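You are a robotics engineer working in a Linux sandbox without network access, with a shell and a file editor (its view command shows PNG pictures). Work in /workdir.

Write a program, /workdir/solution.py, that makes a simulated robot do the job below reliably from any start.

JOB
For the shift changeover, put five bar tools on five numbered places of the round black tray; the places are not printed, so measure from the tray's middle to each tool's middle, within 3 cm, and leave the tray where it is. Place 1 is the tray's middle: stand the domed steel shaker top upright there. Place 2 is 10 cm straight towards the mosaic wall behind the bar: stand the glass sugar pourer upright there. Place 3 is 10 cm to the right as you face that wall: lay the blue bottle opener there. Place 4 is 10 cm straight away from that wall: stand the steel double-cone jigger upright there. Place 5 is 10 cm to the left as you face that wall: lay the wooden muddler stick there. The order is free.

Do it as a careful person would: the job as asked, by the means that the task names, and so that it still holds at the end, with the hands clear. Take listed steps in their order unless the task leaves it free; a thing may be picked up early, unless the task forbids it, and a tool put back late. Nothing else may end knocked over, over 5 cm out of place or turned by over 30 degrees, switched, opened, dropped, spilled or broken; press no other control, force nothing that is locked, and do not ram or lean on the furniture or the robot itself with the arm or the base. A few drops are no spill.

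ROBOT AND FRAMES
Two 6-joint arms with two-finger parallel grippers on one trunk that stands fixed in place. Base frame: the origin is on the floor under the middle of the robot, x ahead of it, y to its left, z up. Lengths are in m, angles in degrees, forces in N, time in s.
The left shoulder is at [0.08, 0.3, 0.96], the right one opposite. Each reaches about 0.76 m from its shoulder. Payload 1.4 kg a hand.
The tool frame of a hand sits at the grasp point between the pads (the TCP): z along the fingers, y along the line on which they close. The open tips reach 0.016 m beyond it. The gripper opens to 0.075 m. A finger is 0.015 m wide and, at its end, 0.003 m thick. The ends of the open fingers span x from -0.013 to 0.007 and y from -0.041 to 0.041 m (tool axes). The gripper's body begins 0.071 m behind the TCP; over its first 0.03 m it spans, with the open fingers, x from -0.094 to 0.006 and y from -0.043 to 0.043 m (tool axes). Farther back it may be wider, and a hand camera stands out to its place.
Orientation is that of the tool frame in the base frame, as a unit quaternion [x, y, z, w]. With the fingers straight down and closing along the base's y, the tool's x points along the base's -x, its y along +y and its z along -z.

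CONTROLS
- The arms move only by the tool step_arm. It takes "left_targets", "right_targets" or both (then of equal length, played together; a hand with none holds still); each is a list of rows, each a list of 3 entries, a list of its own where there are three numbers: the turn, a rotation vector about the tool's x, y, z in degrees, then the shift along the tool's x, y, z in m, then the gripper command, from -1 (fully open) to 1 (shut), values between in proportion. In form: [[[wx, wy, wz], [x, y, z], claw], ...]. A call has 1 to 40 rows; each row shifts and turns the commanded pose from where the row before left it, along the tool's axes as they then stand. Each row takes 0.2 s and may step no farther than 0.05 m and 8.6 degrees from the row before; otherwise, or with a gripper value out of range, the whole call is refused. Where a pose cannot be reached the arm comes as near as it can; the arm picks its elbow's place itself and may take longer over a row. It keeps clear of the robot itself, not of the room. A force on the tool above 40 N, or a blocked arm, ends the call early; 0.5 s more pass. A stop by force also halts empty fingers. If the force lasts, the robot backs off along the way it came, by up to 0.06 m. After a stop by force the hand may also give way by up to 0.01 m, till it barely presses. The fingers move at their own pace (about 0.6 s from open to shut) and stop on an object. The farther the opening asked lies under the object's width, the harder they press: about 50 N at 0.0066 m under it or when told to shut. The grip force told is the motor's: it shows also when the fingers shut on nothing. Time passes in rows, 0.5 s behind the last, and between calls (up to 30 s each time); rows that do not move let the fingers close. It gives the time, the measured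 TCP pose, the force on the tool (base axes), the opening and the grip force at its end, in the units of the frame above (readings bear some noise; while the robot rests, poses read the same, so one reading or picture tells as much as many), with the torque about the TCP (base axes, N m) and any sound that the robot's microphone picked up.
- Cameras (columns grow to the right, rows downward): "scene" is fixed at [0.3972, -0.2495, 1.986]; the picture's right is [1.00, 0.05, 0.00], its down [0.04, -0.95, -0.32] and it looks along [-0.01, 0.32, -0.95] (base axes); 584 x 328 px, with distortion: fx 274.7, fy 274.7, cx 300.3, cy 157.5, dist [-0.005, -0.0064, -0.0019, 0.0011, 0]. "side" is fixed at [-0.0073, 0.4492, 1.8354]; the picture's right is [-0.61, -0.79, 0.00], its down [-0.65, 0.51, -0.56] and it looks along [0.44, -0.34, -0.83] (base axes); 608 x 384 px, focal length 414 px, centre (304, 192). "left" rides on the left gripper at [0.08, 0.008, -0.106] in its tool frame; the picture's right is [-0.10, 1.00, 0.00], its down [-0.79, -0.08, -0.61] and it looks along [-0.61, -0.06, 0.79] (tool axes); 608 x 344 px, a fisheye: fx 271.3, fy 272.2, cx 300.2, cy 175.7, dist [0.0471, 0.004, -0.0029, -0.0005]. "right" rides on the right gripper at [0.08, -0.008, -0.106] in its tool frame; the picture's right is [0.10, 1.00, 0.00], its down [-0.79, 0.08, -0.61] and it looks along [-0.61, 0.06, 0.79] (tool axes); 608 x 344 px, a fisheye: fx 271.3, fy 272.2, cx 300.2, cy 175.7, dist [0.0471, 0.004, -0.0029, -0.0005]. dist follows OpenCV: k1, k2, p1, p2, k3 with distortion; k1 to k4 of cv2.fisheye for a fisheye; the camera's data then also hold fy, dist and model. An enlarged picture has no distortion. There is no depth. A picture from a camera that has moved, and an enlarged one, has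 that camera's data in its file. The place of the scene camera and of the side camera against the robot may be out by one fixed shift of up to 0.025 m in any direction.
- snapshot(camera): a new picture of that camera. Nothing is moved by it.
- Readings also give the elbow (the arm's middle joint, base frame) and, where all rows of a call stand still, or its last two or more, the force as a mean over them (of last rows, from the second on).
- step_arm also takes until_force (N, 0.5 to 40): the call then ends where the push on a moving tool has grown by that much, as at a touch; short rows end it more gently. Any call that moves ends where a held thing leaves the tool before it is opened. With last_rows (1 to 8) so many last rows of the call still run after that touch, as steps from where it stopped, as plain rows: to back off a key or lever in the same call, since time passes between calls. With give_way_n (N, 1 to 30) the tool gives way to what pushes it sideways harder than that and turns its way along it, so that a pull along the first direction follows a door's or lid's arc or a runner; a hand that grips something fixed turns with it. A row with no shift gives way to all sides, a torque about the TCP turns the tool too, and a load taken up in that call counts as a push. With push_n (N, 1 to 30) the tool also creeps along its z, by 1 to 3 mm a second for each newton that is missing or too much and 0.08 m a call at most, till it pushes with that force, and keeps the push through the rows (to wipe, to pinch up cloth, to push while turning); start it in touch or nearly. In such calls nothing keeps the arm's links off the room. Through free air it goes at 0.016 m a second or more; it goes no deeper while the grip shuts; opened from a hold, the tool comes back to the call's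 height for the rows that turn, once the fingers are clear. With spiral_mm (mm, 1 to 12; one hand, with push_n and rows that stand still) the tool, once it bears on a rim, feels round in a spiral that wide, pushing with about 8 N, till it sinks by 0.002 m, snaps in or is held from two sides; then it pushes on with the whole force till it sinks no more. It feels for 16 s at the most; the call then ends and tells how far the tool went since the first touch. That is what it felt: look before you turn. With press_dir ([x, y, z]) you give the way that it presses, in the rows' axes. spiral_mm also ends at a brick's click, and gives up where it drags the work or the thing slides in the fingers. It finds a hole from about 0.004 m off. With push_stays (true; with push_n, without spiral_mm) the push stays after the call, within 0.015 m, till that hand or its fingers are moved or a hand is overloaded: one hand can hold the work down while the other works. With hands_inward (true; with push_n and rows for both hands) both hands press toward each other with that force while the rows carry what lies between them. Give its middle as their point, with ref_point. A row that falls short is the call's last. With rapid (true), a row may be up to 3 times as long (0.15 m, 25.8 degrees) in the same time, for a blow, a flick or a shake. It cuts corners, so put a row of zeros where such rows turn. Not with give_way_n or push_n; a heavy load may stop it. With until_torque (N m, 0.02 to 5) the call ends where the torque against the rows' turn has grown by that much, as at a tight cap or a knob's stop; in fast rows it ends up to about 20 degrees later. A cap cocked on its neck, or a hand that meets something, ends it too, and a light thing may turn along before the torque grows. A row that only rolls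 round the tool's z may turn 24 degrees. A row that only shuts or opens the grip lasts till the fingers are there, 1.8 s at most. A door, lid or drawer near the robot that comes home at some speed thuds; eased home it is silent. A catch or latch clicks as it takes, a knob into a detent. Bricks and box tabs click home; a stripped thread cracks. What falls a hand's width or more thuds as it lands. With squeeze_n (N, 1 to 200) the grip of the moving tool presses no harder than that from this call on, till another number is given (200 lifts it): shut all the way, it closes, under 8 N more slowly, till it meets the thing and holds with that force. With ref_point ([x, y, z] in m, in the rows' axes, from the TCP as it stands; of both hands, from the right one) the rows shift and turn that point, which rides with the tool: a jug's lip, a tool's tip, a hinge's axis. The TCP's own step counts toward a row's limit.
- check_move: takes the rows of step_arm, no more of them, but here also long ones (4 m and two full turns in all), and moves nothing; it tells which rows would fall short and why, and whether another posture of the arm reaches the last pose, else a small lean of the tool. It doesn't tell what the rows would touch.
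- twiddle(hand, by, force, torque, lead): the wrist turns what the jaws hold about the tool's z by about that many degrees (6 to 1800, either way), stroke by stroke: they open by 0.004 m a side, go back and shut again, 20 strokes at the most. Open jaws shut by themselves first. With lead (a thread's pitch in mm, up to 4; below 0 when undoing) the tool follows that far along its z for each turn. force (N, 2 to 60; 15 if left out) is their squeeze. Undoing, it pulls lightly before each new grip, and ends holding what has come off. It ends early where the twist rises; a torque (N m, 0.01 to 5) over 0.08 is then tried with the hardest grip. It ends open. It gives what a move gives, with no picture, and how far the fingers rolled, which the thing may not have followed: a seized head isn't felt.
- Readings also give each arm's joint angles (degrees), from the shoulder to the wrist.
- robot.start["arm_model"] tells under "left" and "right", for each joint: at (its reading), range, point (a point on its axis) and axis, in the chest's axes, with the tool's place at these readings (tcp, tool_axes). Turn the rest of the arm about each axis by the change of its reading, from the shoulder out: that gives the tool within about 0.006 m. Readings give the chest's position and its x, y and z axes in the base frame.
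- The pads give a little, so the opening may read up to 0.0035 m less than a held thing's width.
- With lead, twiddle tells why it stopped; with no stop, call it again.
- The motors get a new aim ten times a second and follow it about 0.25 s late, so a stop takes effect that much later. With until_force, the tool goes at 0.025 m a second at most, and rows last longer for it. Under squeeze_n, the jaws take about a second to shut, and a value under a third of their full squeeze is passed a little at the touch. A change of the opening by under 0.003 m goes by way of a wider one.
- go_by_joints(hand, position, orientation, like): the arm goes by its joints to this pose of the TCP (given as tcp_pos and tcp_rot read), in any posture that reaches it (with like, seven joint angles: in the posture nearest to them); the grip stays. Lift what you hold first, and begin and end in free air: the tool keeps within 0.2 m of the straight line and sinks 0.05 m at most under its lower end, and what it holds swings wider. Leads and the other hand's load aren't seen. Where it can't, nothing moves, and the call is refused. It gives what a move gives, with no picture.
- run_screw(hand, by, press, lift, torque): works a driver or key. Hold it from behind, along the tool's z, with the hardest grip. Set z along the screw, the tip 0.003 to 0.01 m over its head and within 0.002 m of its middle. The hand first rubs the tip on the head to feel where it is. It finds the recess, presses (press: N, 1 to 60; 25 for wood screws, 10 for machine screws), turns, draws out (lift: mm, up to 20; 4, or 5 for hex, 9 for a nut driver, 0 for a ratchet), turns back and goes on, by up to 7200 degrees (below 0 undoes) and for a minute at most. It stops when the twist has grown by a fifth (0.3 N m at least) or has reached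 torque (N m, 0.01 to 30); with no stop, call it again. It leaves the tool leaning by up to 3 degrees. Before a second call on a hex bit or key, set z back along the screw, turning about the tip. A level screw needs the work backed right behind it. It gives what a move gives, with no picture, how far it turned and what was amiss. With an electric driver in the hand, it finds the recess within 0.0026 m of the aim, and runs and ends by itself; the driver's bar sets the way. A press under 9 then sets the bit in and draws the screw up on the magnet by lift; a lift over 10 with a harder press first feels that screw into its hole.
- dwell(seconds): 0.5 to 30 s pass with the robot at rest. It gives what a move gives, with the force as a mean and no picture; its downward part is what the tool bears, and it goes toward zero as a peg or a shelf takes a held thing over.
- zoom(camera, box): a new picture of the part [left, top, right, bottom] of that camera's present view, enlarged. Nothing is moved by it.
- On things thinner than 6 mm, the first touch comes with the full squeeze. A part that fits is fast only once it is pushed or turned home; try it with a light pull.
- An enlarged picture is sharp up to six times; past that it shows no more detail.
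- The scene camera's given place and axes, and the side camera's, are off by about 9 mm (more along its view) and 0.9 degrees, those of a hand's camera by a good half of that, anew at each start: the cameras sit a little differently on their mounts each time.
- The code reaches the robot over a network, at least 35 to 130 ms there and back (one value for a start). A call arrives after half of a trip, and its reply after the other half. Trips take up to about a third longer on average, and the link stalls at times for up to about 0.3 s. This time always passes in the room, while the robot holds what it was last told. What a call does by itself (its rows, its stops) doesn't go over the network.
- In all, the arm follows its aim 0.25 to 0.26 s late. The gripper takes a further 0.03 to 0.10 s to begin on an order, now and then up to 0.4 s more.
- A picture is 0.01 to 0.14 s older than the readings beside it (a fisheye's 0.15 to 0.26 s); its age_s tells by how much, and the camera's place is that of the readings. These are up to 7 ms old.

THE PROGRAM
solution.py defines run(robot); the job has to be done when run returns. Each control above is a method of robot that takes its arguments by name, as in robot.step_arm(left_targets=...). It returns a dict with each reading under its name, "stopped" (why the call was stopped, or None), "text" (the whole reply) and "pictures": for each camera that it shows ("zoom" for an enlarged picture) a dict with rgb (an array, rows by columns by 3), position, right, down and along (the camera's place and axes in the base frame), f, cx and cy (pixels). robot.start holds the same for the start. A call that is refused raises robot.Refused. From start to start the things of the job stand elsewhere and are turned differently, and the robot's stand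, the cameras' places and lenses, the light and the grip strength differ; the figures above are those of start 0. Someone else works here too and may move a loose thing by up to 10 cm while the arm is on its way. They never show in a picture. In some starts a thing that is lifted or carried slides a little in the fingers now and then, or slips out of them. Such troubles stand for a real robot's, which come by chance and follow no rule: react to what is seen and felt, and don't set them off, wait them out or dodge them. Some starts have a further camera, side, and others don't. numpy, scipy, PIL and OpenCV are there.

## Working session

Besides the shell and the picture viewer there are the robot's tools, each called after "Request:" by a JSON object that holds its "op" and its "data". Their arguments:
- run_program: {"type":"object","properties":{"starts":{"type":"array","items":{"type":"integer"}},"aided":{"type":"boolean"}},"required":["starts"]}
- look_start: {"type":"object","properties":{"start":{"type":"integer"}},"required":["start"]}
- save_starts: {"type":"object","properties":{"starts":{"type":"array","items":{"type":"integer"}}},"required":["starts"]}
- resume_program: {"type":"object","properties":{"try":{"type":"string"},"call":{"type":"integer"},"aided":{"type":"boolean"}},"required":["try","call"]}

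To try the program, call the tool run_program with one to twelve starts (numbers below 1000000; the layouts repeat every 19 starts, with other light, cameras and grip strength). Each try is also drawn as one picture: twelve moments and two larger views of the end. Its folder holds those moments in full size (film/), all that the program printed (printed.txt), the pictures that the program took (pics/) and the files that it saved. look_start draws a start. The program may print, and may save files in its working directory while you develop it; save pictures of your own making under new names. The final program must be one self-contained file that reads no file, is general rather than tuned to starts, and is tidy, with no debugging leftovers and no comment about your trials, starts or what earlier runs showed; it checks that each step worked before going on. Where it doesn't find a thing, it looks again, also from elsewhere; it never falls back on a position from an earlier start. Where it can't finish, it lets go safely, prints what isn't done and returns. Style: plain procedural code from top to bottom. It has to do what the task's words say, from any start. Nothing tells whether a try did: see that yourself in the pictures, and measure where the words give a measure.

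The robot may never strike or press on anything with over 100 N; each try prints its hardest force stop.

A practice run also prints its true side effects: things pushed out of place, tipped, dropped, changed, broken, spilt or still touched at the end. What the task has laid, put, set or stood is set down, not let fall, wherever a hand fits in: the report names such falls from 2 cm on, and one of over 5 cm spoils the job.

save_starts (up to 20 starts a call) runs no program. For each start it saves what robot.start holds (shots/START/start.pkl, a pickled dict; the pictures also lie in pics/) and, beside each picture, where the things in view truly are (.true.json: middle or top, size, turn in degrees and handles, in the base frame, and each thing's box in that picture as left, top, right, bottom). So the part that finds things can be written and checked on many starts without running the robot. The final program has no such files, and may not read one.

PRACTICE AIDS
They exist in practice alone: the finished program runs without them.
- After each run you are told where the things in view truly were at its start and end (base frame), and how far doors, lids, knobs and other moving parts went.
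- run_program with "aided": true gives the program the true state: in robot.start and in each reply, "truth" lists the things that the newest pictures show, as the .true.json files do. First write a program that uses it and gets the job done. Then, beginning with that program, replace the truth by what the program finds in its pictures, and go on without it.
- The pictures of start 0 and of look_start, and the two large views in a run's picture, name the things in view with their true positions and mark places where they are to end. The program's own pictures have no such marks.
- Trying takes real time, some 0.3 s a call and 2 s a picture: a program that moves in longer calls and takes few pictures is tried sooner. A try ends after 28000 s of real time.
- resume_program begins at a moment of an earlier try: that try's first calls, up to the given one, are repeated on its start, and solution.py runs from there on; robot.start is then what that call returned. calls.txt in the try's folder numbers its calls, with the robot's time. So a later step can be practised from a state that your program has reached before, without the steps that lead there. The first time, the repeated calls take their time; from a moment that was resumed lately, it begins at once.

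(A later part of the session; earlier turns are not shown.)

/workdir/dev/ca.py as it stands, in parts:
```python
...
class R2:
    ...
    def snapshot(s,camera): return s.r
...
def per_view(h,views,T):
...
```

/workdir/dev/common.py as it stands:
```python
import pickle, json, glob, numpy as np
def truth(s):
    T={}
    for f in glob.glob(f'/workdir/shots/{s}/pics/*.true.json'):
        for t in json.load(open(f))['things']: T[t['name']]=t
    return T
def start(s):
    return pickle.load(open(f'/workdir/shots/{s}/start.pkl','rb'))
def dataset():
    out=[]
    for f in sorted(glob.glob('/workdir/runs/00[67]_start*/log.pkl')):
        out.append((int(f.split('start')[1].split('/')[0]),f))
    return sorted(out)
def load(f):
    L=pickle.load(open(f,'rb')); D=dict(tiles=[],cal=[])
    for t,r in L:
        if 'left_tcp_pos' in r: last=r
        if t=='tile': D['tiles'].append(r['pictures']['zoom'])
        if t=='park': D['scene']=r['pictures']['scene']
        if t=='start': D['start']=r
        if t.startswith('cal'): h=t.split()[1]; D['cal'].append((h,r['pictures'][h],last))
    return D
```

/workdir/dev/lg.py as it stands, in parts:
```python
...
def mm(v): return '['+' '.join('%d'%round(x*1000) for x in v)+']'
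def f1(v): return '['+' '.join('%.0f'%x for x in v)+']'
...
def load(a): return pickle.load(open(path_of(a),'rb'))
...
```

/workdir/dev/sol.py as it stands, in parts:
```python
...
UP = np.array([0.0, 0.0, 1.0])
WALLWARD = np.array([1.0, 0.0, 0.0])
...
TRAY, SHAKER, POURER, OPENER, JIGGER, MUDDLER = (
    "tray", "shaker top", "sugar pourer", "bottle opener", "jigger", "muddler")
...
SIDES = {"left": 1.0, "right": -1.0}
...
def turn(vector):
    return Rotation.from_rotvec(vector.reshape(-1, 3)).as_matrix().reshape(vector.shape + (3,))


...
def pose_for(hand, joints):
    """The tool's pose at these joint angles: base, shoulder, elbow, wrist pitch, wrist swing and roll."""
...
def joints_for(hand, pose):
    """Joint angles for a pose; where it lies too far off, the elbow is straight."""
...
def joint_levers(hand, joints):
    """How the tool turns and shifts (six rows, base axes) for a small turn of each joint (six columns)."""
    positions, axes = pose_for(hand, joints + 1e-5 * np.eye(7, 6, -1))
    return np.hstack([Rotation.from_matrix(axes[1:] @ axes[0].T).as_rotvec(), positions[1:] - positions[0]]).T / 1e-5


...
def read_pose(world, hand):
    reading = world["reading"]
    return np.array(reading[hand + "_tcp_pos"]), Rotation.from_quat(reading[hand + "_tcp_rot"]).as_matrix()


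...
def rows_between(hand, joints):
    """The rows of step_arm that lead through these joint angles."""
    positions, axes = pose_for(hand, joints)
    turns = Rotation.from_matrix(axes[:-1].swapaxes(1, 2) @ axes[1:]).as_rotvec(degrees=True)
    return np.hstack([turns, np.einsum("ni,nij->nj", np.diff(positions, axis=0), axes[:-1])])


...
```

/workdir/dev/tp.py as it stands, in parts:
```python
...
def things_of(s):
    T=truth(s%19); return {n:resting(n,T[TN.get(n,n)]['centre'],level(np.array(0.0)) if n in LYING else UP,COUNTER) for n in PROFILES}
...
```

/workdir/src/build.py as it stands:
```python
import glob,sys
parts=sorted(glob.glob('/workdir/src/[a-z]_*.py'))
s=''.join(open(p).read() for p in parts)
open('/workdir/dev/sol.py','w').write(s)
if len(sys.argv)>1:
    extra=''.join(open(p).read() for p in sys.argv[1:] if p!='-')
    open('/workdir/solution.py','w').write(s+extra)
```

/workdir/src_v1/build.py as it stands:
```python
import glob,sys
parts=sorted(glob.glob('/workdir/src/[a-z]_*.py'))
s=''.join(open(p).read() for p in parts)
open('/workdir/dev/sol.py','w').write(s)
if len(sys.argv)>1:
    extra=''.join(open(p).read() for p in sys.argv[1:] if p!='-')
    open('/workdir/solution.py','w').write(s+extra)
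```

Request:
{"op": "run_program", "data": {"starts": [2,5,9], "aided": true}}

```text
start 2: the program ran to its end; ended at 399 s after 205 calls; force stops 0; side effects: none; picture: runs/011_start2/film.png
truly, at the start (base frame, m): shaker top middle [0.507, -0.153, 0.946], turned 44.0 degrees; round tray middle [0.476, 0.127, 0.912], turned -90.0 degrees; sugar pourer middle [0.649, -0.229, 0.967], turned -172.0 degrees; bottle opener middle [0.528, -0.409, 0.912], turned 0.0 degrees; jigger middle [0.622, 0.547, 0.944], turned -95.0 degrees; muddler middle [0.561, 0.379, 0.914], turned 0.0 degrees
truly, at the end (base frame, m): shaker top middle [0.413, -0.127, 0.946], turned 42.0 degrees; round tray middle [0.476, 0.127, 0.912], turned -90.0 degrees; sugar pourer middle [0.649, -0.229, 0.967], turned -172.0 degrees; bottle opener middle [0.525, -0.337, 0.912], turned 8.0 degrees; jigger middle [0.622, 0.547, 0.944], turned -95.0 degrees; muddler middle [0.56, 0.379, 0.914], turned 0.0 degrees
stop stopped in row 9 (right hand): the held thing left the tool; the commanded pose is now the measured one

start 5: the program ran to its end; ended at 398 s after 204 calls; force stops 0; side effects: none; picture: runs/011_start5/film.png
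truly, at the start (base frame, m): shaker top middle [0.476, -0.11, 0.946], turned -84.0 degrees; round tray middle [0.542, 0.144, 0.912], turned -90.0 degrees; sugar pourer middle [0.622, -0.251, 0.967], turned 143.0 degrees; bottle opener middle [0.513, -0.373, 0.912], turned 0.0 degrees; jigger middle [0.582, 0.558, 0.944], turned 58.0 degrees; muddler middle [0.592, 0.391, 0.914], turned 0.0 degrees
truly, at the end (base frame, m): shaker top middle [0.476, -0.11, 0.946], turned -84.0 degrees; round tray middle [0.542, 0.144, 0.912], turned -90.0 degrees; sugar pourer middle [0.622, -0.251, 0.967], turned 143.0 degrees; bottle opener middle [0.518, -0.374, 0.912], turned -1.0 degrees; jigger middle [0.582, 0.558, 0.944], turned 58.0 degrees; muddler middle [0.592, 0.391, 0.914], turned 0.0 degrees

start 9: the program ran to its end; ended at 406 s after 207 calls; force stops 0; side effects: none; picture: runs/011_start9/film.png
truly, at the start (base frame, m): shaker top middle [0.468, -0.203, 0.946], turned 175.0 degrees; round tray middle [0.498, 0.138, 0.912], turned -90.0 degrees; sugar pourer middle [0.58, -0.159, 0.967], turned 144.0 degrees; bottle opener middle [0.666, -0.265, 0.912], turned 0.0 degrees; jigger middle [0.678, 0.498, 0.944], turned 149.0 degrees; muddler middle [0.646, 0.386, 0.914], turned 0.0 degrees
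truly, at the end (base frame, m): shaker top middle [0.468, -0.203, 0.946], turned 175.0 degrees; round tray middle [0.498, 0.138, 0.912], turned -90.0 degrees; sugar pourer middle [0.58, -0.159, 0.967], turned 144.0 degrees; bottle opener middle [0.665, -0.257, 0.912], turned 10.0 degrees; jigger middle [0.678, 0.498, 0.944], turned 149.0 degrees; muddler middle [0.646, 0.385, 0.914], turned 0.0 degrees
```

```bash
cd /workdir/dev; cat > ex5.py <<'E'
from lg import *
from scipy.optimize import least_squares
for s in (2,5,9):
    out,off=pickle.load(open(f'../runs/011_start{s}/exp.pkl','rb'))
    if s==2: print(out[0][3])
    for h in SIDES:
        D=[o for o in out if o[0]==h and o[3] and o[4]>.01]
        if len(D)<10: print(s,h,len(D)); continue
        q=np.array([o[2] for o in D]); c=np.array([o[3][0]['centre'] for o in D])
        def rise(q): return (pose_for(h,q[:,None]+1e-5*np.eye(6))[0]-pose_for(h,q)[0][:,None])[...,2]/1e-5
        G=rise(q)
        def model(x,m):
            d=x[:6]+(x[9:15]*G if m>0 else 0)
            p,R=pose_for(h,q+d); return p+R@x[6:9]+(x[15:18] if m>1 else 0)
        for m in (0,1,2):
            r=least_squares(lambda x:np.r_[(model(x,m)-c).ravel()/.001,x[:6]/.1,x[6:9]/.05,x[9:15]/.1,x[15:]/.02],np.zeros(18),loss='soft_l1')
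            e=(model(r.x,m)-c)*1000
            print(s,h,len(D),m,'d',np.degrees(r.x[:6]),'off',mm(r.x[6:9]),'flex',np.degrees(r.x[9:15]),'base',mm(r.x[15:]),'rms',np.sqrt((e**2).mean(0)))
        print('   est',np.degrees(off[h]))
E
python ex5.py
```

```text
[{'name': 'muddler', 'centre': [0.561, 0.378, 0.914], 'size': [0.205, 0.028, 0.028], 'yaw': 0.0, 'tilt': 1, 'foot_top_z': [0.9, 0.928], 'handles': [[0.52, 0.378, 0.912]]}]
2 left 37 0 d [-1.3  1.8 -1.2  2.8  1.5  0. ] off [4 2 5] flex [0. 0. 0. 0. 0. 0.] base [0 0 0] rms [3.3 6.  3.2]
2 left 37 1 d [-1.   2.2 -4.6  3.4  1.   0. ] off [4 1 8] flex [-0.   1.6 -7.7 -1.1 -6.9 -0.3] base [0 0 0] rms [2.9 6.2 1.8]
2 left 37 2 d [-0.2 -0.9  0.5  3.  -0.  -0. ] off [5 -1 3] flex [-0.  -1.8  0.6 -2.1 -0.8 -1.1] base [12 1 -3] rms [0.9 1.1 1.4]
   est [ 0.1  1.9 -1.8  3.5  0.7 -1.2]
2 right 1
5 left 37 0 d [-0.6  1.2 -0.7  1.9  0.1  0. ] off [4 2 4] flex [0. 0. 0. 0. 0. 0.] base [0 0 0] rms [2.9 4.8 2.3]
5 left 37 1 d [-0.2  1.4 -3.1  1.6 -0.4  0. ] off [5 1 7] flex [-0.   1.  -5.6 -3.9 -4.3 -0.5] base [0 0 0] rms [2.4 5.3 1. ]
5 left 37 2 d [ 0.4 -0.3  0.2  2.6 -0.7  0. ] off [4 1 2] flex [-0.  -0.8  0.4 -2.4  0.8 -0. ] base [10 -2 -2] rms [0.7 1.  1. ]
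   est [-0.1  0.6 -0.6  2.8 -0.6  1.9]
5 right 37 0 d [ 2.1  1.6 -0.8  2.4 -5.5  0. ] off [-7 2 23] flex [0. 0. 0. 0. 0. 0.] base [0 0 0] rms [3.2 7.2 4. ]
5 right 37 1 d [ 1.5  1.2 -5.6  2.2 -3.7 -0. ] off [-5 0 29] flex [ -0.    1.2 -12.4  -2.8  25.3  -0.3] base [0 0 0] rms [2.7 7.2 1.8]
5 right 37 2 d [ 0.7 -0.  -0.9  4.6 -1.9 -0. ] off [-9 0 17] flex [ 0.  -0.  -2.4  0.4 -0.2 -0.1] base [16 2 -5] rms [0.8 1.3 1.3]
   est [ 0.7  1.9 -1.9  5.4 -2.9 -0.9]
9 left 37 0 d [ 0.9 -0.2  0.   0.3 -1.5 -0. ] off [9 -2 -7] flex [0. 0. 0. 0. 0. 0.] base [0 0 0] rms [2.4 3.3 1.9]
9 left 37 1 d [ 0.8 -1.9  3.4 -1.1 -1.4 -0. ] off [9 -1 -6] flex [-0.  -2.7  6.8 -5.6 -0.4 -1.1] base [0 0 0] rms [2.  3.6 1.1]
9 left 37 2 d [ 0.3 -0.9  0.5 -1.5 -1.  -0. ] off [10 -1 -4] flex [-0.  -1.6  1.2 -2.6 -0.3 -0.3] base [-7 2 -1] rms [0.8 0.8 1. ]
   est [ 0.3 -0.7 -0.1 -0.6 -1.  -0.3]
9 right 37 0 d [-0.1  0.3 -0.2  0.7  0.1  0. ] off [-1 0 9] flex [0. 0. 0. 0. 0. 0.] base [0 0 0] rms [0.9 1.3 1.1]
9 right 37 1 d [-0.1 -0.6 -0.2  0.1  0.1 -0. ] off [-1 0 11] flex [ 0.  -0.9 -0.8 -3.2 -2.3 -0.6] base [0 0 0] rms [0.7 1.3 0.9]
9 right 37 2 d [-0.1 -0.7 -0.2  0.3  0.4 -0. ] off [-2 0 10] flex [ 0.  -1.  -0.7 -2.3 -2.1 -0.3] base [1 -1 -2] rms [0.6 1.2 0.9]
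   est [-0.2  0.3 -0.9  1.6 -0.5  1. ]
```

```bash
cd /workdir/dev; cat > ex5b.py <<'E'
from lg import *
from scipy.optimize import least_squares
home=np.radians([0,4.8,87.4,87.6,0,0])
for s in (2,5,9):
    out,off=pickle.load(open(f'../runs/011_start{s}/exp.pkl','rb')); st=load(f'011_start{s}')[0][1]
    for h in SIDES:
        D=[o for o in out if o[0]==h and o[3] and o[4]>.01]
        if len(D)<10: continue
        q=np.array([o[2] for o in D]); c=np.array([o[3][0]['centre'] for o in D])
        def rise(q): return (pose_for(h,q[:,None]+1e-5*np.eye(6))[0]-pose_for(h,q)[0][:,None])[...,2]/1e-5
        FL=np.radians([0,-1.2,-0.5,-2.2,0,0])
        for fl in (0,1):
            def model(x,q,off=1):
                p,R=pose_for(h,q+x[:6]+fl*FL*rise(q)); return p+off*R@x[6:9]+x[9:12]
            r=least_squares(lambda x:np.r_[(model(x,q)-c).ravel()/.001,x[:6]/.1,x[6:9]/.05,x[9:]/.02],np.zeros(12),loss='soft_l1')
            e=(model(r.x,q)-c)*1000
            q0=np.array([home,joints_for(h,read_pose({'reading':st},h))])
            print(s,h[0],fl,'d',np.degrees(r.x[:6]),'off',mm(r.x[6:9]),'base',mm(r.x[9:]),'rms',np.sqrt((e**2).mean(0)),'at home/start',*map(mm,model(r.x,q0,0)-pose_for(h,q0)[0]),f1(np.degrees(q0[1])))
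E
python ex5b.py; cat > ex5c.py <<'E'
from ca import *
out=[]
S=[(s,olddata,f) for s,f in common.dataset()]+[(s,caldata,f'011_start{s}') for s in (2,5,9)]
for s,fn,f in S[int(sys.argv[1])::2]:
    sc,HV=fn(f); T=things_of(s)
    for h in SIDES:
        fg,o=per_view(h,HV[h],T); out.append((s,h,fg,[v['joints'] for v in HV[h]],o))
pickle.dump(out,open(f'pv{sys.argv[1]}.pkl','wb'))
E
(OMP_NUM_THREADS=1 python ex5c.py 0 & OMP_NUM_THREADS=1 python ex5c.py 1; wait)
```

```text
2 l 0 d [-0.1  0.4 -0.3  3.8 -0.2 -0. ] off [5 -1 2] base [12 1 -3] rms [0.9 1.2 1.5] at home/start [-2 0 0] [-1 -4 -1] [15 7 119 53 0 16]
2 l 1 d [-0.2 -0.6 -0.1  3.2 -0.  -0. ] off [5 -1 3] base [12 1 -3] rms [0.8 1.2 1.5] at home/start [-1 0 1] [0 -3 1] [15 7 119 53 0 16]
5 l 0 d [ 0.4  0.4 -0.3  3.2 -0.9  0. ] off [4 1 1] base [10 -2 -2] rms [0.9 1.  1. ] at home/start [-2 -3 0] [-2 -6 0] [15 7 119 53 0 16]
5 l 1 d [ 0.4 -0.6 -0.1  2.5 -0.7  0. ] off [4 0 3] base [10 -2 -2] rms [0.7 1.  1. ] at home/start [-1 -2 1] [0 -5 1] [15 7 119 53 0 16]
5 r 0 d [ 0.7  0.2  0.   4.6 -1.8 -0. ] off [-9 0 16] base [16 2 -5] rms [0.8 1.3 1.4] at home/start [-3 -1 -1] [-3 5 -1] [-16 7 119 53 0 -16]
5 r 1 d [ 0.7 -0.9  0.2  3.9 -2.  -0. ] off [-9 -1 18] base [16 2 -6] rms [0.8 1.3 1.4] at home/start [-2 -1 -1] [-1 4 -1] [-16 7 119 53 0 -16]
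9 l 0 d [ 0.3  0.2 -0.5 -0.8 -1.2 -0. ] off [10 -1 -5] base [-7 2 -1] rms [0.9 0.9 1. ] at home/start [-2 0 -1] [-1 1 -1] [15 7 119 54 0 16]
9 l 1 d [ 0.3 -0.8 -0.3 -1.3 -1.  -0. ] off [10 -1 -4] base [-7 2 -1] rms [0.7 0.9 1.1] at home/start [-1 0 0] [1 2 0] [15 7 119 54 0 16]
9 r 0 d [-0.2  0.2 -0.2  0.9  0.5 -0. ] off [-2 0 9] base [1 -1 0] rms [0.8 1.2 1. ] at home/start [-2 0 0] [-2 1 0] [-15 7 119 53 -0 -16]
9 r 1 d [-0.1 -0.9 -0.1  0.3  0.4 -0. ] off [-2 0 10] base [1 0 -2] rms [0.6 1.3 0.9] at home/start [-1 0 0] [1 0 0] [-15 7 119 53 -0 -16]
```

```bash
cd /workdir/dev; cat > ex5d.py <<'E'
from lg import *
O=pickle.load(open('pv0.pkl','rb'))+pickle.load(open('pv1.pkl','rb'))
home=np.radians([0,4.8,87.4,87.6,0,0]); K=np.repeat([57.3,1000],3); W=1/np.repeat([np.radians(.25),.002],3)
for mode in (0,1,2):
    X=[];RES=[]
    for s,h,fg,qs,o in sorted(O,key=lambda e:e[:2]):
        J0=joint_levers(h,home); J0[:3]=0; A=[];b=[]
        for q,(sc,t) in zip(qs,o):
            if sc<1.1: continue
            R=pose_for(h,q)[1]
            A.append(np.hstack([joint_levers(h,q)-J0,np.kron(np.eye(2),R)])*W[:,None]); b.append(t*W)
        if len(A)<3: continue
        A=np.vstack(A); b=np.concatenate(b); sig=np.r_[np.radians([1,1,1,4,4,4]),[.01 if mode>1 else 1e-6]*3,[.005 if mode else 1e-6]*3]
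        x=np.linalg.solve(A.T@A+np.diag(sig**-2),A.T@b); RES.append((b-A@x).reshape(-1,6)/W*K); X.append(x*np.r_[[57.3]*9,[1000]*3])
        if mode==2: print(s,h[0],X[-1],mm(fg))
    np.set_printoptions(precision=2)
    print(mode,len(X),'res',np.sqrt((np.vstack(RES)**2).mean(0)),'\n mean',np.mean(X,0),'\n std',np.std(X,0)); np.set_printoptions(precision=1)
E
python ex5d.py
```

```text
0 38 res [0.31 0.23 0.25 1.85 1.35 2.99] 
 mean [ 0.3  -0.21 -0.17  1.04 -0.01  0.18  0.    0.   -0.    0.    0.   -0.  ] 
 std [0.72 0.29 0.73 2.45 1.26 2.38 0.   0.   0.   0.   0.   0.  ]
1 38 res [0.28 0.21 0.25 1.16 0.98 1.47] 
 mean [ 0.08  0.28 -0.02  0.46  0.08 -0.01  0.   -0.   -0.    1.8   0.6  -3.12] 
 std [0.39 0.49 0.27 2.24 1.21 2.2  0.   0.   0.   0.88 1.12 1.91]
0 l [-0.2 -0.2 -0.1  1.2  1.6 -0.1  0.5  0.1 -0.   2.   0.9 -2.1] [-4 -1 6]
0 r [ 0.4  0.6  0.1  1.7 -0.6  2.1 -0.1 -0.6  0.   2.9 -0.  -3.3] [1 -3 5]
2 l [-0.   0.   0.3  3.4 -0.1 -0.1 -0.2  0.2  0.   1.4  0.8 -3.9] [-4 -1 -3]
2 l [-0.1  0.1  0.2  3.5 -0.1 -0.2 -0.2  0.1 -0.   1.6  0.3 -3.7] [-3 -1 -3]
2 r [-0.3  1.  -0.1 -4.6 -0.8 -2.1 -0.6 -0.1  0.   1.9  0.9 -6.5] [-6 2 6]
2 r [-0.4  0.7 -0.2 -4.4 -0.5 -2.1 -0.3 -0.2  0.   1.1  2.  -5.4] [-6 2 6]
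4 l [-0.4  0.3 -0.1 -2.2  2.9  6.2 -0.  -0.1  0.1  0.9  3.  -2.1] [4 -5 -4]
4 r [ 0.3  0.9  0.6  1.6  0.1  0.8  0.7  0.1  0.   0.8  1.3 -4.9] [-2 -2 2]
5 l [ 0.3 -0.2  0.1  2.8 -0.5  1.9  0.  -0.1  0.   2.5  0.1 -2.4] [-2 -2 4]
5 r [ 0.8  1.   0.2  4.3 -2.2 -1.4  0.5  0.1 -0.   3.3 -0.2 -4.7] [11 1 -1]
9 l [ 0.3 -0.2 -0.2 -1.2 -0.6 -0.9  0.  -0.  -0.1  2.5 -0.3 -2.8] [-3 3 5]
10 l [-0.1  0.8 -0.3 -0.8  0.1 -2.5  0.2 -0.2 -0.1  1.5  1.2 -3.9] [-2 -4 4]
10 r [ 0.3  0.3  0.1 -0.5 -3.   2.6 -0.2 -0.5  0.1  4.3  1.4 -6. ] [0 4 -2]
11 l [-0.4  0.9  0.1  0.1  1.1  1.3  0.5 -0.1  0.   1.4  0.3 -6. ] [4 -2 -1]
11 r [ 0.2  1.2  0.   0.7 -0.2 -0.9 -0.5 -0.1  0.   1.5  0.3 -6.6] [-2 -5 -1]
17 l [ 0.9 -0.1 -0.   1.4 -0.9  1.9 -0.2 -0.2  0.1  0.8 -0.9 -0.7] [6 -2 -7]
17 r [-0.1  1.   0.  -2.2  1.4  1.3 -0.2 -0.1  0.1  1.2 -0.7 -2.8] [-4 3 3]
20 l [-0.4  0.2 -0.   5.   2.4  0.8  0.1 -0.2 -0.   3.8  1.4 -2.2] [-5 -4 0]
20 r [ 0.2  1.5  0.8 -0.1 -0.4  1.5  0.5 -0.2  0.   1.8  1.8 -8. ] [10 1 -4]
22 l [ 0.4 -0.  -0.1 -2.9 -0.3  0.8  0.2 -0.3  0.   0.3 -0.7 -2.1] [2 6 2]
22 r [-0.1  0.7  0.1  2.6  1.4 -1.  -0.  -0.1  0.   1.   1.4 -3.2] [-9 3 4]
24 l [ 0.5 -0.   0.1  2.9 -1.2  1.1 -0.  -0.2  0.   2.  -1.6 -1.1] [8 -2 -5]
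25 l [-0.3  0.  -0.2 -0.2  2.  -0.6  0.2 -0.  -0.   2.9 -0.1 -3. ] [0 -6 -4]
25 r [ 0.3  0.2  0.   2.9  0.2  0.3  0.2 -0.4  0.   1.6 -0.3 -4.1] [-6 1 -7]
26 l [ 0.3 -0.3 -0.2  2.4  0.2 -1.2 -0.3 -0.1 -0.   1.9  1.6 -0.4] [0 -3 -1]
26 r [ 1.1  0.6 -0.2  0.4 -1.5  1.8  0.1 -0.5 -0.   1.6 -0.2 -3.9] [5 2 3]
27 l [ 0.1 -0.2 -0.3 -0.7 -0.3 -0.4 -0.2 -0.3 -0.   1.5  0.4 -0.6] [5 3 -3]
27 r [ 0.1  0.5  0.1 -0.8  1.4  2.   0.1 -0.5  0.1  0.3  1.8 -1.6] [-9 2 2]
28 l [ 0.  -0.2 -0.2 -1.2 -0.5 -1.4  0.4 -0.4 -0.1  2.7 -0.  -1.6] [1 -3 2]
31 l [-0.2 -0.  -0.2 -2.   1.2 -1.5  0.1 -0.1 -0.1  1.3  0.5 -1.5] [1 2 0]
31 r [-0.2  0.5 -0.3  0.   0.2 -5.  -0.5  0.1 -0.1  1.1  0.8 -3.3] [-4 0 7]
32 l [-0.4 -0.2 -0.1  1.2  0.6  2.6  0.5  0.1 -0.   1.6  1.5 -1.8] [3 -3 -4]
32 r [-0.1  0.1 -0.2 -1.   0.7 -0.9  0.1  0.3 -0.   1.3  2.7 -3.5] [-1 1 5]
33 l [-0.1 -0.2 -0.3 -0.4  0.3 -5.2  0.2 -0.  -0.2  2.3 -1.8 -2.3] [3 -4 -10]
33 r [-0.5  0.4  0.3  1.9  2.5  2.7  0.2 -0.3  0.1  0.9  2.1 -4. ] [4 4 -1]
34 l [ 0.3 -0.  -0.1  1.5 -0.6 -3.5  0.1 -0.7 -0.1  2.5 -1.  -1.1] [0 0 5]
35 l [-0.1  1.4  1.   1.5 -0.2 -0.9 -0.1 -0.5 -0.1  0.3  1.3 -6.3] [10 3 -10]
35 r [ 0.1 -0.1  0.   2.1 -0.9 -0.4 -0.5  0.1  0.   1.7  1.3 -4.5] [0 -2 -6]
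2 38 res [0.24 0.17 0.25 1.14 1.   1.42] 
 mean [ 0.07  0.33  0.01  0.52  0.12 -0.02  0.03 -0.16 -0.    1.74  0.61 -3.36] 
 std [0.37 0.49 0.28 2.21 1.23 2.16 0.32 0.23 0.06 0.9  1.1  1.85]
```

```bash
cd /workdir
cd dev; cat > exp6.py <<'E'


def run(robot):
    world = {"reading": robot.start, "opening": {"right": 0.0}}
    h = "right"; p0, R0 = read_pose(world, h); cmd = p0.copy(); tot = 0
    for dz in [0.01] * 9 + [0] * 2 + [-0.01] * 8:
        r = world["reading"] = robot.step_arm(right_targets=[[[0, 0, 0], list(map(float, dz / 2 * UP @ R0)), 1]] * 2 + [[[0, 0, 0], [0, 0, 0], 1]])
        cmd = cmd + dz * UP; p, R = read_pose(world, h)
        t = [t for t in robot.snapshot(camera=h)["truth"] if t["name"] == POURER][0]
        print(round((cmd - p0)[2] * 1000), ((p - p0) * 1000).round().astype(int), np.degrees(joints_for(h, (p, R)) - joints_for(h, (cmd, R0)))[1:4].round(1), r["right_contact_force"][2], t["foot_top_z"][0], t["tilt"], r["stopped"] or "")
        if r["stopped"]: cmd, R0 = p, R
E
cd ../src; python build.py ../dev/exp6.py
```

```text
(no output)
```

Request:
{"op": "resume_program", "data": {"try": "010_start5", "call": 59, "aided": true}}

```text
start 5: the program ran to its end; ended at 162 s after 38 calls; force stops 0; side effects: sugar pourer is still touched; picture: runs/012_start5/film.png
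truly, at the start (base frame, m): shaker top middle [0.476, -0.11, 0.946], turned -84.0 degrees; round tray middle [0.542, 0.144, 0.912], turned -90.0 degrees; sugar pourer middle [0.622, -0.251, 0.967], turned 143.0 degrees; bottle opener middle [0.513, -0.373, 0.912], turned 0.0 degrees; jigger middle [0.582, 0.558, 0.944], turned 58.0 degrees; muddler middle [0.592, 0.391, 0.914], turned 0.0 degrees
truly, at the end (base frame, m): shaker top middle [0.476, -0.11, 0.946], turned -84.0 degrees; round tray middle [0.542, 0.144, 0.912], turned -90.0 degrees; sugar pourer middle [0.618, -0.252, 0.969], turned 144.0 degrees; bottle opener middle [0.513, -0.373, 0.912], turned 0.0 degrees; jigger middle [0.582, 0.558, 0.944], turned 58.0 degrees; muddler middle [0.542, 0.238, 0.918], turned 1.0 degrees
10 [1 0 1] [ 0.8  0.4 -0.5] -3.0 0.9 1 
20 [2 0 2] [ 1.5  0.4 -0.1] -3.6 0.899 2 
30 [2 0 3] [2.2 0.7 0.1] -5.0 0.899 3 
40 [ 1 -1  4] [2.4 0.9 1.4] -5.2 0.899 5 
50 [-1 -1  5] [2.7 1.1 2.6] -7.0 0.898 7 
60 [-2  0  5] [2.9 1.5 3.6] -7.0 0.898 8 
70 [-2 -1 11] [3.  1.9 3.8] -6.6 0.902 9 
80 [-1  0 22] [3.  1.6 4. ] -6.1 0.914 9 
90 [ 0  0 30] [3.2 1.7 3.9] -7.1 0.922 9 
90 [ 0  0 31] [3.2 1.6 3.9] -7.4 0.923 9 
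90 [ 0  0 31] [3.2 1.6 4. ] -7.1 0.923 9 
80 [ 0  0 29] [2.9 0.3 5.1] -2.2 0.921 9 
70 [-2 -1 20] [2.6 0.4 5.4] -3.0 0.913 9 
60 [-3 -1 14] [2.2 0.4 5.4] -2.6 0.907 8 
50 [-4 -1  8] [1.8 0.3 5.5] -3.2 0.902 8 
40 [-5 -1  4] [1.4 0.2 5.3] -1.9 0.898 7 
30 [-4  0  3] [0.9 0.3 4. ] -1.8 0.898 5 
20 [-3  0  2] [ 0.5 -0.1  3.6] 0.2 0.899 4 
10 [-1  0  1] [ 0.4 -0.5  2.3] 3.1 0.899 2
```

```bash
cd /workdir/dev; cat > exp6.py <<'E'


def run(robot):
    world = {"reading": robot.start, "opening": {"right": 0.0}}
    h = "right"; p0, R0 = read_pose(world, h); S = dict(p=p0.copy(), R=R0)
    def go(dz, rot, n, tag=""):
        rows = []
        for _ in range(n):
            rows.append([[0, rot / n, 0], list(map(float, dz / n * UP @ S["R"])), 1]); S["p"] = S["p"] + dz / n * UP; S["R"] = S["R"] @ turn(np.radians([0, rot / n, 0]))
        r = world["reading"] = robot.step_arm(right_targets=rows + [[[0, 0, 0], [0, 0, 0], 1]])
        p, R = read_pose(world, h)
        t = [t for t in robot.snapshot(camera=h)["truth"] if t["name"] == POURER][0]
        print(tag, round((S["p"] - p0)[2] * 1000), 'err', round(np.linalg.norm(p - S["p"]) * 1000), np.degrees(joints_for(h, (p, R)) - joints_for(h, (S["p"], S["R"])))[1:4].round(1), r["right_contact_force"][2], t["foot_top_z"][0], t["tilt"], (r["stopped"] or "")[:60])
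        if r["stopped"]: S["p"], S["R"] = p, R
        return r["stopped"]
    for k in range(7):
        if go(-0.015, 0, 2, "down"): break
    go((p0 - S["p"])[2], 0, 5, "back")
    go(0.12, 0, 8, "fast up")
    go(0, -8, 8, "rot")
    go(0.04, 0, 2, "up")
    go(-0.04, 0, 2, "down")
    go(0, 0, 2, "rest")
    go((p0 - S["p"])[2], 0, 10, "back")
E
cd ../src; python build.py ../dev/exp6.py
```

```text
(no output)
```

Request:
{"op": "resume_program", "data": {"try": "010_start5", "call": 59, "aided": true}}

```text
start 5: the program ran to its end; ended at 160 s after 28 calls; force stops 0; side effects: sugar pourer is still touched; picture: runs/013_start5/film.png
truly, at the start (base frame, m): shaker top middle [0.476, -0.11, 0.946], turned -84.0 degrees; round tray middle [0.542, 0.144, 0.912], turned -90.0 degrees; sugar pourer middle [0.622, -0.251, 0.967], turned 143.0 degrees; bottle opener middle [0.513, -0.373, 0.912], turned 0.0 degrees; jigger middle [0.582, 0.558, 0.944], turned 58.0 degrees; muddler middle [0.592, 0.391, 0.914], turned 0.0 degrees
truly, at the end (base frame, m): shaker top middle [0.476, -0.11, 0.946], turned -84.0 degrees; round tray middle [0.542, 0.144, 0.912], turned -90.0 degrees; sugar pourer middle [0.595, -0.255, 0.967], turned 144.0 degrees; bottle opener middle [0.513, -0.373, 0.912], turned 0.0 degrees; jigger middle [0.582, 0.558, 0.944], turned 58.0 degrees; muddler middle [0.542, 0.238, 0.918], turned 1.0 degrees
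down -15 err 14 [-0.9 -1.1  0.7] 4.6 0.9 0 
down -30 err 29 [-1.3 -1.5 -1. ] 5.5 0.9 0 
down -45 err 44 [-1.8 -1.9 -2.6] 8.3 0.9 0 
down -60 err 58 [-2.1 -2.4 -4.5] 9.0 0.9 0 
down -75 err 72 [-2.7 -2.5 -6.4] 8.5 0.9 0 
down -90 err 87 [-3.1 -2.9 -8.2] 9.0 0.9 0 
down -105 err 101 [ -3.6  -3.2 -10.1] 10.1 0.9 0 
back 0 err 8 [ 1.4 -0.5 -3.3] -2.5 0.898 8 
fast up 120 err 27 [ 1.6  3.4 -4.5] 0.0 0.9 0 stopped in row 9 (right hand): the held thing left the tool;
rot 94 err 5 [ 0.4 -0.4  1. ] 2.0 0.9 0 
up 134 err 13 [0.8 0.6 0.1] -2.2 0.9 0 
down 94 err 1 [-0.2 -0.4  0.9] 1.3 0.9 0 
rest 94 err 1 [-0.2 -0.4  0.9] 1.0 0.9 0 
back 0 err 18 [-1.4 -0.5 -0.2] 3.1 0.9 0
```

```bash
cd /workdir/dev; python - <<'E'
from lg import *
L=load('010_start5'); C=[e for e in L if e[0]=='call']
for n in (60,61,62):
    e=C[n-1]; print(n,np.round([r[0]+[1000*x for x in r[1]] for r in e[2]['right_targets']],1).sum(0),len(e[2]['right_targets']),e[3]['t'],e[3]['right_joint angles'],mm(e[3]['right_tcp_pos']))
print(np.round([r[0]+[1000*x for x in r[1]] for r in C[60][2]['right_targets']],1))
print([k for k in C[60][3] if 'left' not in k])
E
python - <<'E'
s=open('exp6.py').read(); i=s.index('    for k in range(7)')
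s=s[:i]+'''    go(0.06, 0, 6, "up")
    go(0.02, 0, 2, "up")
    go(0.02, 0, 1, "up")
    go(0.06, 0, 4, "up")
    go(0, -8, 8, "rot")
    go(0.04, 0, 2, "up")
    go(-0.04, 0, 2, "down")
    go(0, 0, 2, "rest")
    go((p0 - S["p"])[2], 0, 20, "back")
'''
open('exp6.py','w').write(s)
E
cd ../src; python build.py ../dev/exp6.py
```

```text
60 [  0.5  -6.4   0.8 -57.4   2.5  -0.1] 12 139.5 [5.4, 15.3, 0.0, 111.2, -31.6, 92.9, 1.8] [616 -254 1053]
61 [  0.2  -1.2   0.  -14.8  -0.2  -0.9] 5 141.6 [5.5, 14.5, 0.0, 110.8, -28.4, 93.4, 1.8] [612 -255 1050]
62 [ -0.3 -10.1   0.5 -56.3   1.5   3.8] 8 144.4 [5.5, 14.6, 0.0, 110.9, -28.8, 93.4, 1.9] [612 -255 1050]
[[ 0.  -0.2  0.  -2.5 -0.  -0.1]
 [ 0.1 -0.4  0.  -4.9 -0.1 -0.3]
 [ 0.1 -0.4  0.  -4.9 -0.1 -0.3]
 [ 0.  -0.2  0.  -2.5 -0.  -0.2]
 [ 0.   0.   0.   0.   0.   0. ]]
['stopped', 'text', 't', 'right_tcp_pos', 'right_tcp_rot', 'right_contact_force', 'right_ft_torque', 'right_gripper_width', 'right_finger_force', 'right_joint angles', 'right_elbow', "right joints allow a turn about the tool's z of", 'chest position', 'chest axes', 'stops so far', 'stopped in row 5 (right hand)', 'truth', 'pictures']
```

Request:
{"op": "resume_program", "data": {"try": "010_start5", "call": 59, "aided": true}}

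```text
start 5: the program ran to its end; ended at 155 s after 18 calls; force stops 0; side effects: sugar pourer is still touched; picture: runs/014_start5/film.png
truly, at the start (base frame, m): shaker top middle [0.476, -0.11, 0.946], turned -84.0 degrees; round tray middle [0.542, 0.144, 0.912], turned -90.0 degrees; sugar pourer middle [0.622, -0.251, 0.967], turned 143.0 degrees; bottle opener middle [0.513, -0.373, 0.912], turned 0.0 degrees; jigger middle [0.582, 0.558, 0.944], turned 58.0 degrees; muddler middle [0.592, 0.391, 0.914], turned 0.0 degrees
truly, at the end (base frame, m): shaker top middle [0.476, -0.11, 0.946], turned -84.0 degrees; round tray middle [0.542, 0.144, 0.912], turned -90.0 degrees; sugar pourer middle [0.619, -0.253, 0.971], turned 144.0 degrees; bottle opener middle [0.513, -0.373, 0.912], turned 0.0 degrees; jigger middle [0.582, 0.558, 0.944], turned 58.0 degrees; muddler middle [0.542, 0.238, 0.918], turned 1.0 degrees
up 60 err 55 [3.1 1.5 3.4] -8.3 0.898 8 
up 80 err 59 [3.2 1.5 3.9] -8.1 0.913 9 
up 100 err 58 [2.9 1.8 3.6] -5.8 0.935 9 
up 160 err 47 [1.9 1.6 3.8] -5.3 1.006 8 
rot 160 err 94 [ 4.2  0.8 11.6] -1.5 0.959 9 stopped in row 9 (right hand): the arm was blocked; the comm
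up 106 err 11 [-0.5  2.6 -1.5] -6.7 0.988 10 
down 66 err 5 [0.  0.5 0.1] 0.3 0.954 10 
rest 66 err 5 [0.1 0.3 0.3] -2.4 0.954 10 
back 0 err 7 [ 0.9 -1.9  0.6] -2.0 0.897 9
```

```bash
cd /workdir/dev; cat > exp6.py <<'E'


def run(robot):
    world = {"reading": robot.start, "opening": {"right": 0.0}}
    h = "right"; p0, R0 = read_pose(world, h); S = dict(p=p0.copy(), R=R0, t=robot.start["t"])
    def go(dz, rot, n, dx=0, tail=1):
        rows = []; d = dz * UP + dx * WALLWARD
        for _ in range(n):
            rows.append([[0, rot / n, 0], list(map(float, d / n @ S["R"])), 1]); S["p"] = S["p"] + d / n; S["R"] = S["R"] @ turn(np.radians([0, rot / n, 0]))
        r = world["reading"] = robot.step_arm(right_targets=rows + [[[0, 0, 0], [0, 0, 0], 1]] * tail)
        p, R = read_pose(world, h); dq = np.degrees(joints_for(h, (p, R)) - joints_for(h, (S["p"], S["R"])))[1:4]
        print((dx, dz, rot, n), 'dt %.1f' % (r["t"] - S["t"] - .2 * (n + tail)), 'z', round((p - p0)[2] * 1000), 'err', round(np.linalg.norm(p - S["p"]) * 1000), dq.round(1), dq.sum().round(1), r["right_contact_force"][2], (r["stopped"] or "")[:60])
        S["t"] = r["t"]
        if r["stopped"]: S["p"], S["R"] = p, R
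        return r["stopped"]
    go(0.06, 0, 6); go(0.10, 0, 8)
    for k in range(3): go(0, 0, 4, 0.04)
    go(0.03, 0, 4); go(-0.02, 0, 4); go(0.01, 0, 4)
    for k in range(3): go(0, 0, 4, -0.04)
    go(0.02, 0, 4)
    for k in range(8):
        if go(0, -1, 2): break
    go((p0 - S["p"])[2], 0, 20)
E
cd ../src; python build.py ../dev/exp6.py
```

```text
(no output)
```

Request:
{"op": "resume_program", "data": {"try": "010_start5", "call": 59}}

```text
start 5: the program ran to its end; ended at 172 s after 21 calls; force stops 1, the hardest at 40 N; side effects: sugar pourer is still touched; picture: runs/015_start5/film.png
truly, at the start (base frame, m): shaker top middle [0.476, -0.11, 0.946], turned -84.0 degrees; round tray middle [0.542, 0.144, 0.912], turned -90.0 degrees; sugar pourer middle [0.622, -0.251, 0.967], turned 143.0 degrees; bottle opener middle [0.513, -0.373, 0.912], turned 0.0 degrees; jigger middle [0.582, 0.558, 0.944], turned 58.0 degrees; muddler middle [0.592, 0.391, 0.914], turned 0.0 degrees
truly, at the end (base frame, m): shaker top middle [0.476, -0.11, 0.946], turned -84.0 degrees; round tray middle [0.542, 0.144, 0.912], turned -90.0 degrees; sugar pourer middle [0.596, -0.253, 0.973], turned 142.0 degrees; bottle opener middle [0.513, -0.373, 0.912], turned 0.0 degrees; jigger middle [0.582, 0.558, 0.944], turned 58.0 degrees; muddler middle [0.542, 0.238, 0.918], turned 1.0 degrees
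(0, 0.06, 0, 6) dt 0.6 z 5 err 55 [3.1 1.5 3.2] 7.8 -7.5 
(0, 0.1, 0, 8) dt 0.6 z 113 err 47 [2.  1.4 4. ] 7.5 -4.0 
(0.04, 0, 0, 4) dt 0.6 z 115 err 45 [1.4 1.7 4.1] 7.2 -4.7 
(0.04, 0, 0, 4) dt 0.5 z 115 err 45 [1.6 1.3 4.1] 7.0 -8.1 
(0.04, 0, 0, 4) dt 0.9 z 86 err 74 [-2.6 11.7  2.3] 11.5 -9.6 stopped in row 5 (right hand): the arm was blocked; the comm
(0, 0.03, 0, 4) dt 0.8 z 21 err 96 [ 0.3 13.8 -5.7] 8.5 -5.4 stopped in row 3 (right hand): the force on the tool passed 
(0, -0.02, 0, 4) dt 0.6 z -30 err 31 [1.5 0.4 3.1] 4.9 3.3 
(0, 0.01, 0, 4) dt 0.6 z 1 err 11 [-1.1  2.7  0.2] 1.8 -5.7 
(-0.04, 0, 0, 4) dt 0.6 z -14 err 26 [ 1.5 -0.4  3.4] 4.5 3.1 
(-0.04, 0, 0, 4) dt 0.6 z -1 err 12 [0.5 0.5 0.5] 1.6 -0.1 
(-0.04, 0, 0, 4) dt 0.6 z -1 err 12 [0.6 0.4 0.7] 1.7 -0.2 
(0, 0.02, 0, 4) dt 0.7 z -2 err 35 [0.6 2.5 2.4] 5.5 -8.8 
(0, 0, -1, 2) dt 0.7 z -2 err 34 [1.1 1.4 3.4] 5.8 -2.5 
(0, 0, -1, 2) dt 0.6 z -1 err 34 [1.1 1.1 3.6] 5.9 -2.1 
(0, 0, -1, 2) dt 0.6 z -1 err 33 [1.1 1.1 3.4] 5.7 -1.9 
(0, 0, -1, 2) dt 0.6 z 0 err 32 [1.  1.1 3.7] 5.7 -2.4 
(0, 0, -1, 2) dt 0.6 z 0 err 32 [1.1 0.6 4.2] 5.9 -2.3 
(0, 0, -1, 2) dt 0.6 z 1 err 31 [0.7 1.5 3.1] 5.3 -1.9 
(0, 0, -1, 2) dt 0.6 z 2 err 31 [0.8 0.9 3.8] 5.5 -0.2 
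(0, 0, -1, 2) dt 0.6 z 2 err 30 [0.9 0.8 3.8] 5.5 -1.6 
(0, np.float64(-0.030799999999999716), 0, 20) dt 0.6 z 2 err 5 [-0.8 -0.   1.6] 0.8 1.8
```

```bash
cd /workdir/dev; cat > exp6.py <<'E'


def run(robot):
    world = {"reading": robot.start, "opening": {"right": 0.0}}
    h = "right"; p0, R0 = read_pose(world, h); S = dict(q=joints_for(h, (p0, R0)), t=robot.start["t"])
    def go(tag, dq, n, tail=0):
        path = S["q"] + np.linspace(0, 1, n + 1)[:, None] * np.radians([0, *dq, 0, 0]); S["q"] = path[-1]
        rows = [[r[:3], r[3:], 1] for r in rows_between(h, path).tolist()]
        r = world["reading"] = robot.step_arm(right_targets=rows + [[[0, 0, 0], [0, 0, 0], 1]] * tail)
        p, R = read_pose(world, h); d = np.degrees(joints_for(h, (p, R)) - S["q"])[1:4]
        print(tag, 'dt %.1f' % (r["t"] - S["t"] - .2 * (n + tail)), ((p - p0)[::2] * 1000).round(), 'err', round(np.linalg.norm(p - pose_for(h, S["q"])[0]) * 1000), d.round(1), d.sum().round(1), r["right_contact_force"][2], (r["stopped"] or "")[:60])
        S["t"] = r["t"]
        if r["stopped"]: S["q"] = joints_for(h, (p, R))
        return r["stopped"]
    go("lift", (-4.5, -4, -4), 12)
    go("out", (32, -58, 26), 25)
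    go("rest", (0, 0, 0), 2)
    go("up fast", (-2.5, -1, -3), 3)
    go("up slow", (-1, -1, -1), 10)
    go("up very slow", (-.2, -.2, -.2), 10)
    go("rest", (0, 0, 0), 2)
    go("up tail", (-.5, -.5, -.5), 3, 1)
    go("down", (2, 2, 2), 6)
    go("down", (2, 2, 2), 6)
E
cd ../src; python build.py ../dev/exp6.py
```

```text
(no output)
```

Request:
{"op": "resume_program", "data": {"try": "010_start5", "call": 59}}

```text
start 5: the program ran to its end; ended at 160 s after 10 calls; force stops 0; side effects: sugar pourer is still touched; picture: runs/016_start5/film.png
truly, at the start (base frame, m): shaker top middle [0.476, -0.11, 0.946], turned -84.0 degrees; round tray middle [0.542, 0.144, 0.912], turned -90.0 degrees; sugar pourer middle [0.622, -0.251, 0.967], turned 143.0 degrees; bottle opener middle [0.513, -0.373, 0.912], turned 0.0 degrees; jigger middle [0.582, 0.558, 0.944], turned 58.0 degrees; muddler middle [0.592, 0.391, 0.914], turned 0.0 degrees
truly, at the end (base frame, m): shaker top middle [0.476, -0.11, 0.946], turned -84.0 degrees; round tray middle [0.542, 0.144, 0.912], turned -90.0 degrees; sugar pourer middle [0.744, -0.238, 0.972], turned 143.0 degrees; bottle opener middle [0.513, -0.373, 0.912], turned 0.0 degrees; jigger middle [0.582, 0.558, 0.944], turned 58.0 degrees; muddler middle [0.542, 0.238, 0.918], turned 1.0 degrees
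lift dt 1.1 [-2.  2.] err 91 [3.5 2.2 9.3] 15.0 -1.3 stopped in row 12 (right hand): the arm was blocked; the com
out dt 0.5 [136.  23.] err 17 [0.2 0.3 2.9] 3.3 -7.9 
rest dt 0.7 [136.  24.] err 16 [0.1 0.5 2.6] 3.2 -7.5 
up fast dt 0.6 [139.  43.] err 47 [2.3 0.2 4.2] 6.7 -2.8 
up slow dt 0.6 [137.  70.] err 44 [2.  0.4 4.1] 6.5 -1.8 
up very slow dt 0.8 [137.  76.] err 44 [2.  0.3 4.3] 6.5 -2.2 
rest dt 1.1 [133.  35.] err 84 [3.2 0.9 9.4] 13.5 -1.1 stopped in row 2 (right hand): the arm was blocked; the comm
up tail dt 0.6 [134.  32.] err 15 [ 0.5  1.3 -0.4] 1.4 -1.5 
down dt 0.6 [134.   5.] err 6 [ 0.2 -0.6 -0.6] -1.1 -2.9 
down dt 0.6 [136.   2.] err 51 [-1.2 -3.2 -2.7] -7.0 -0.1
```

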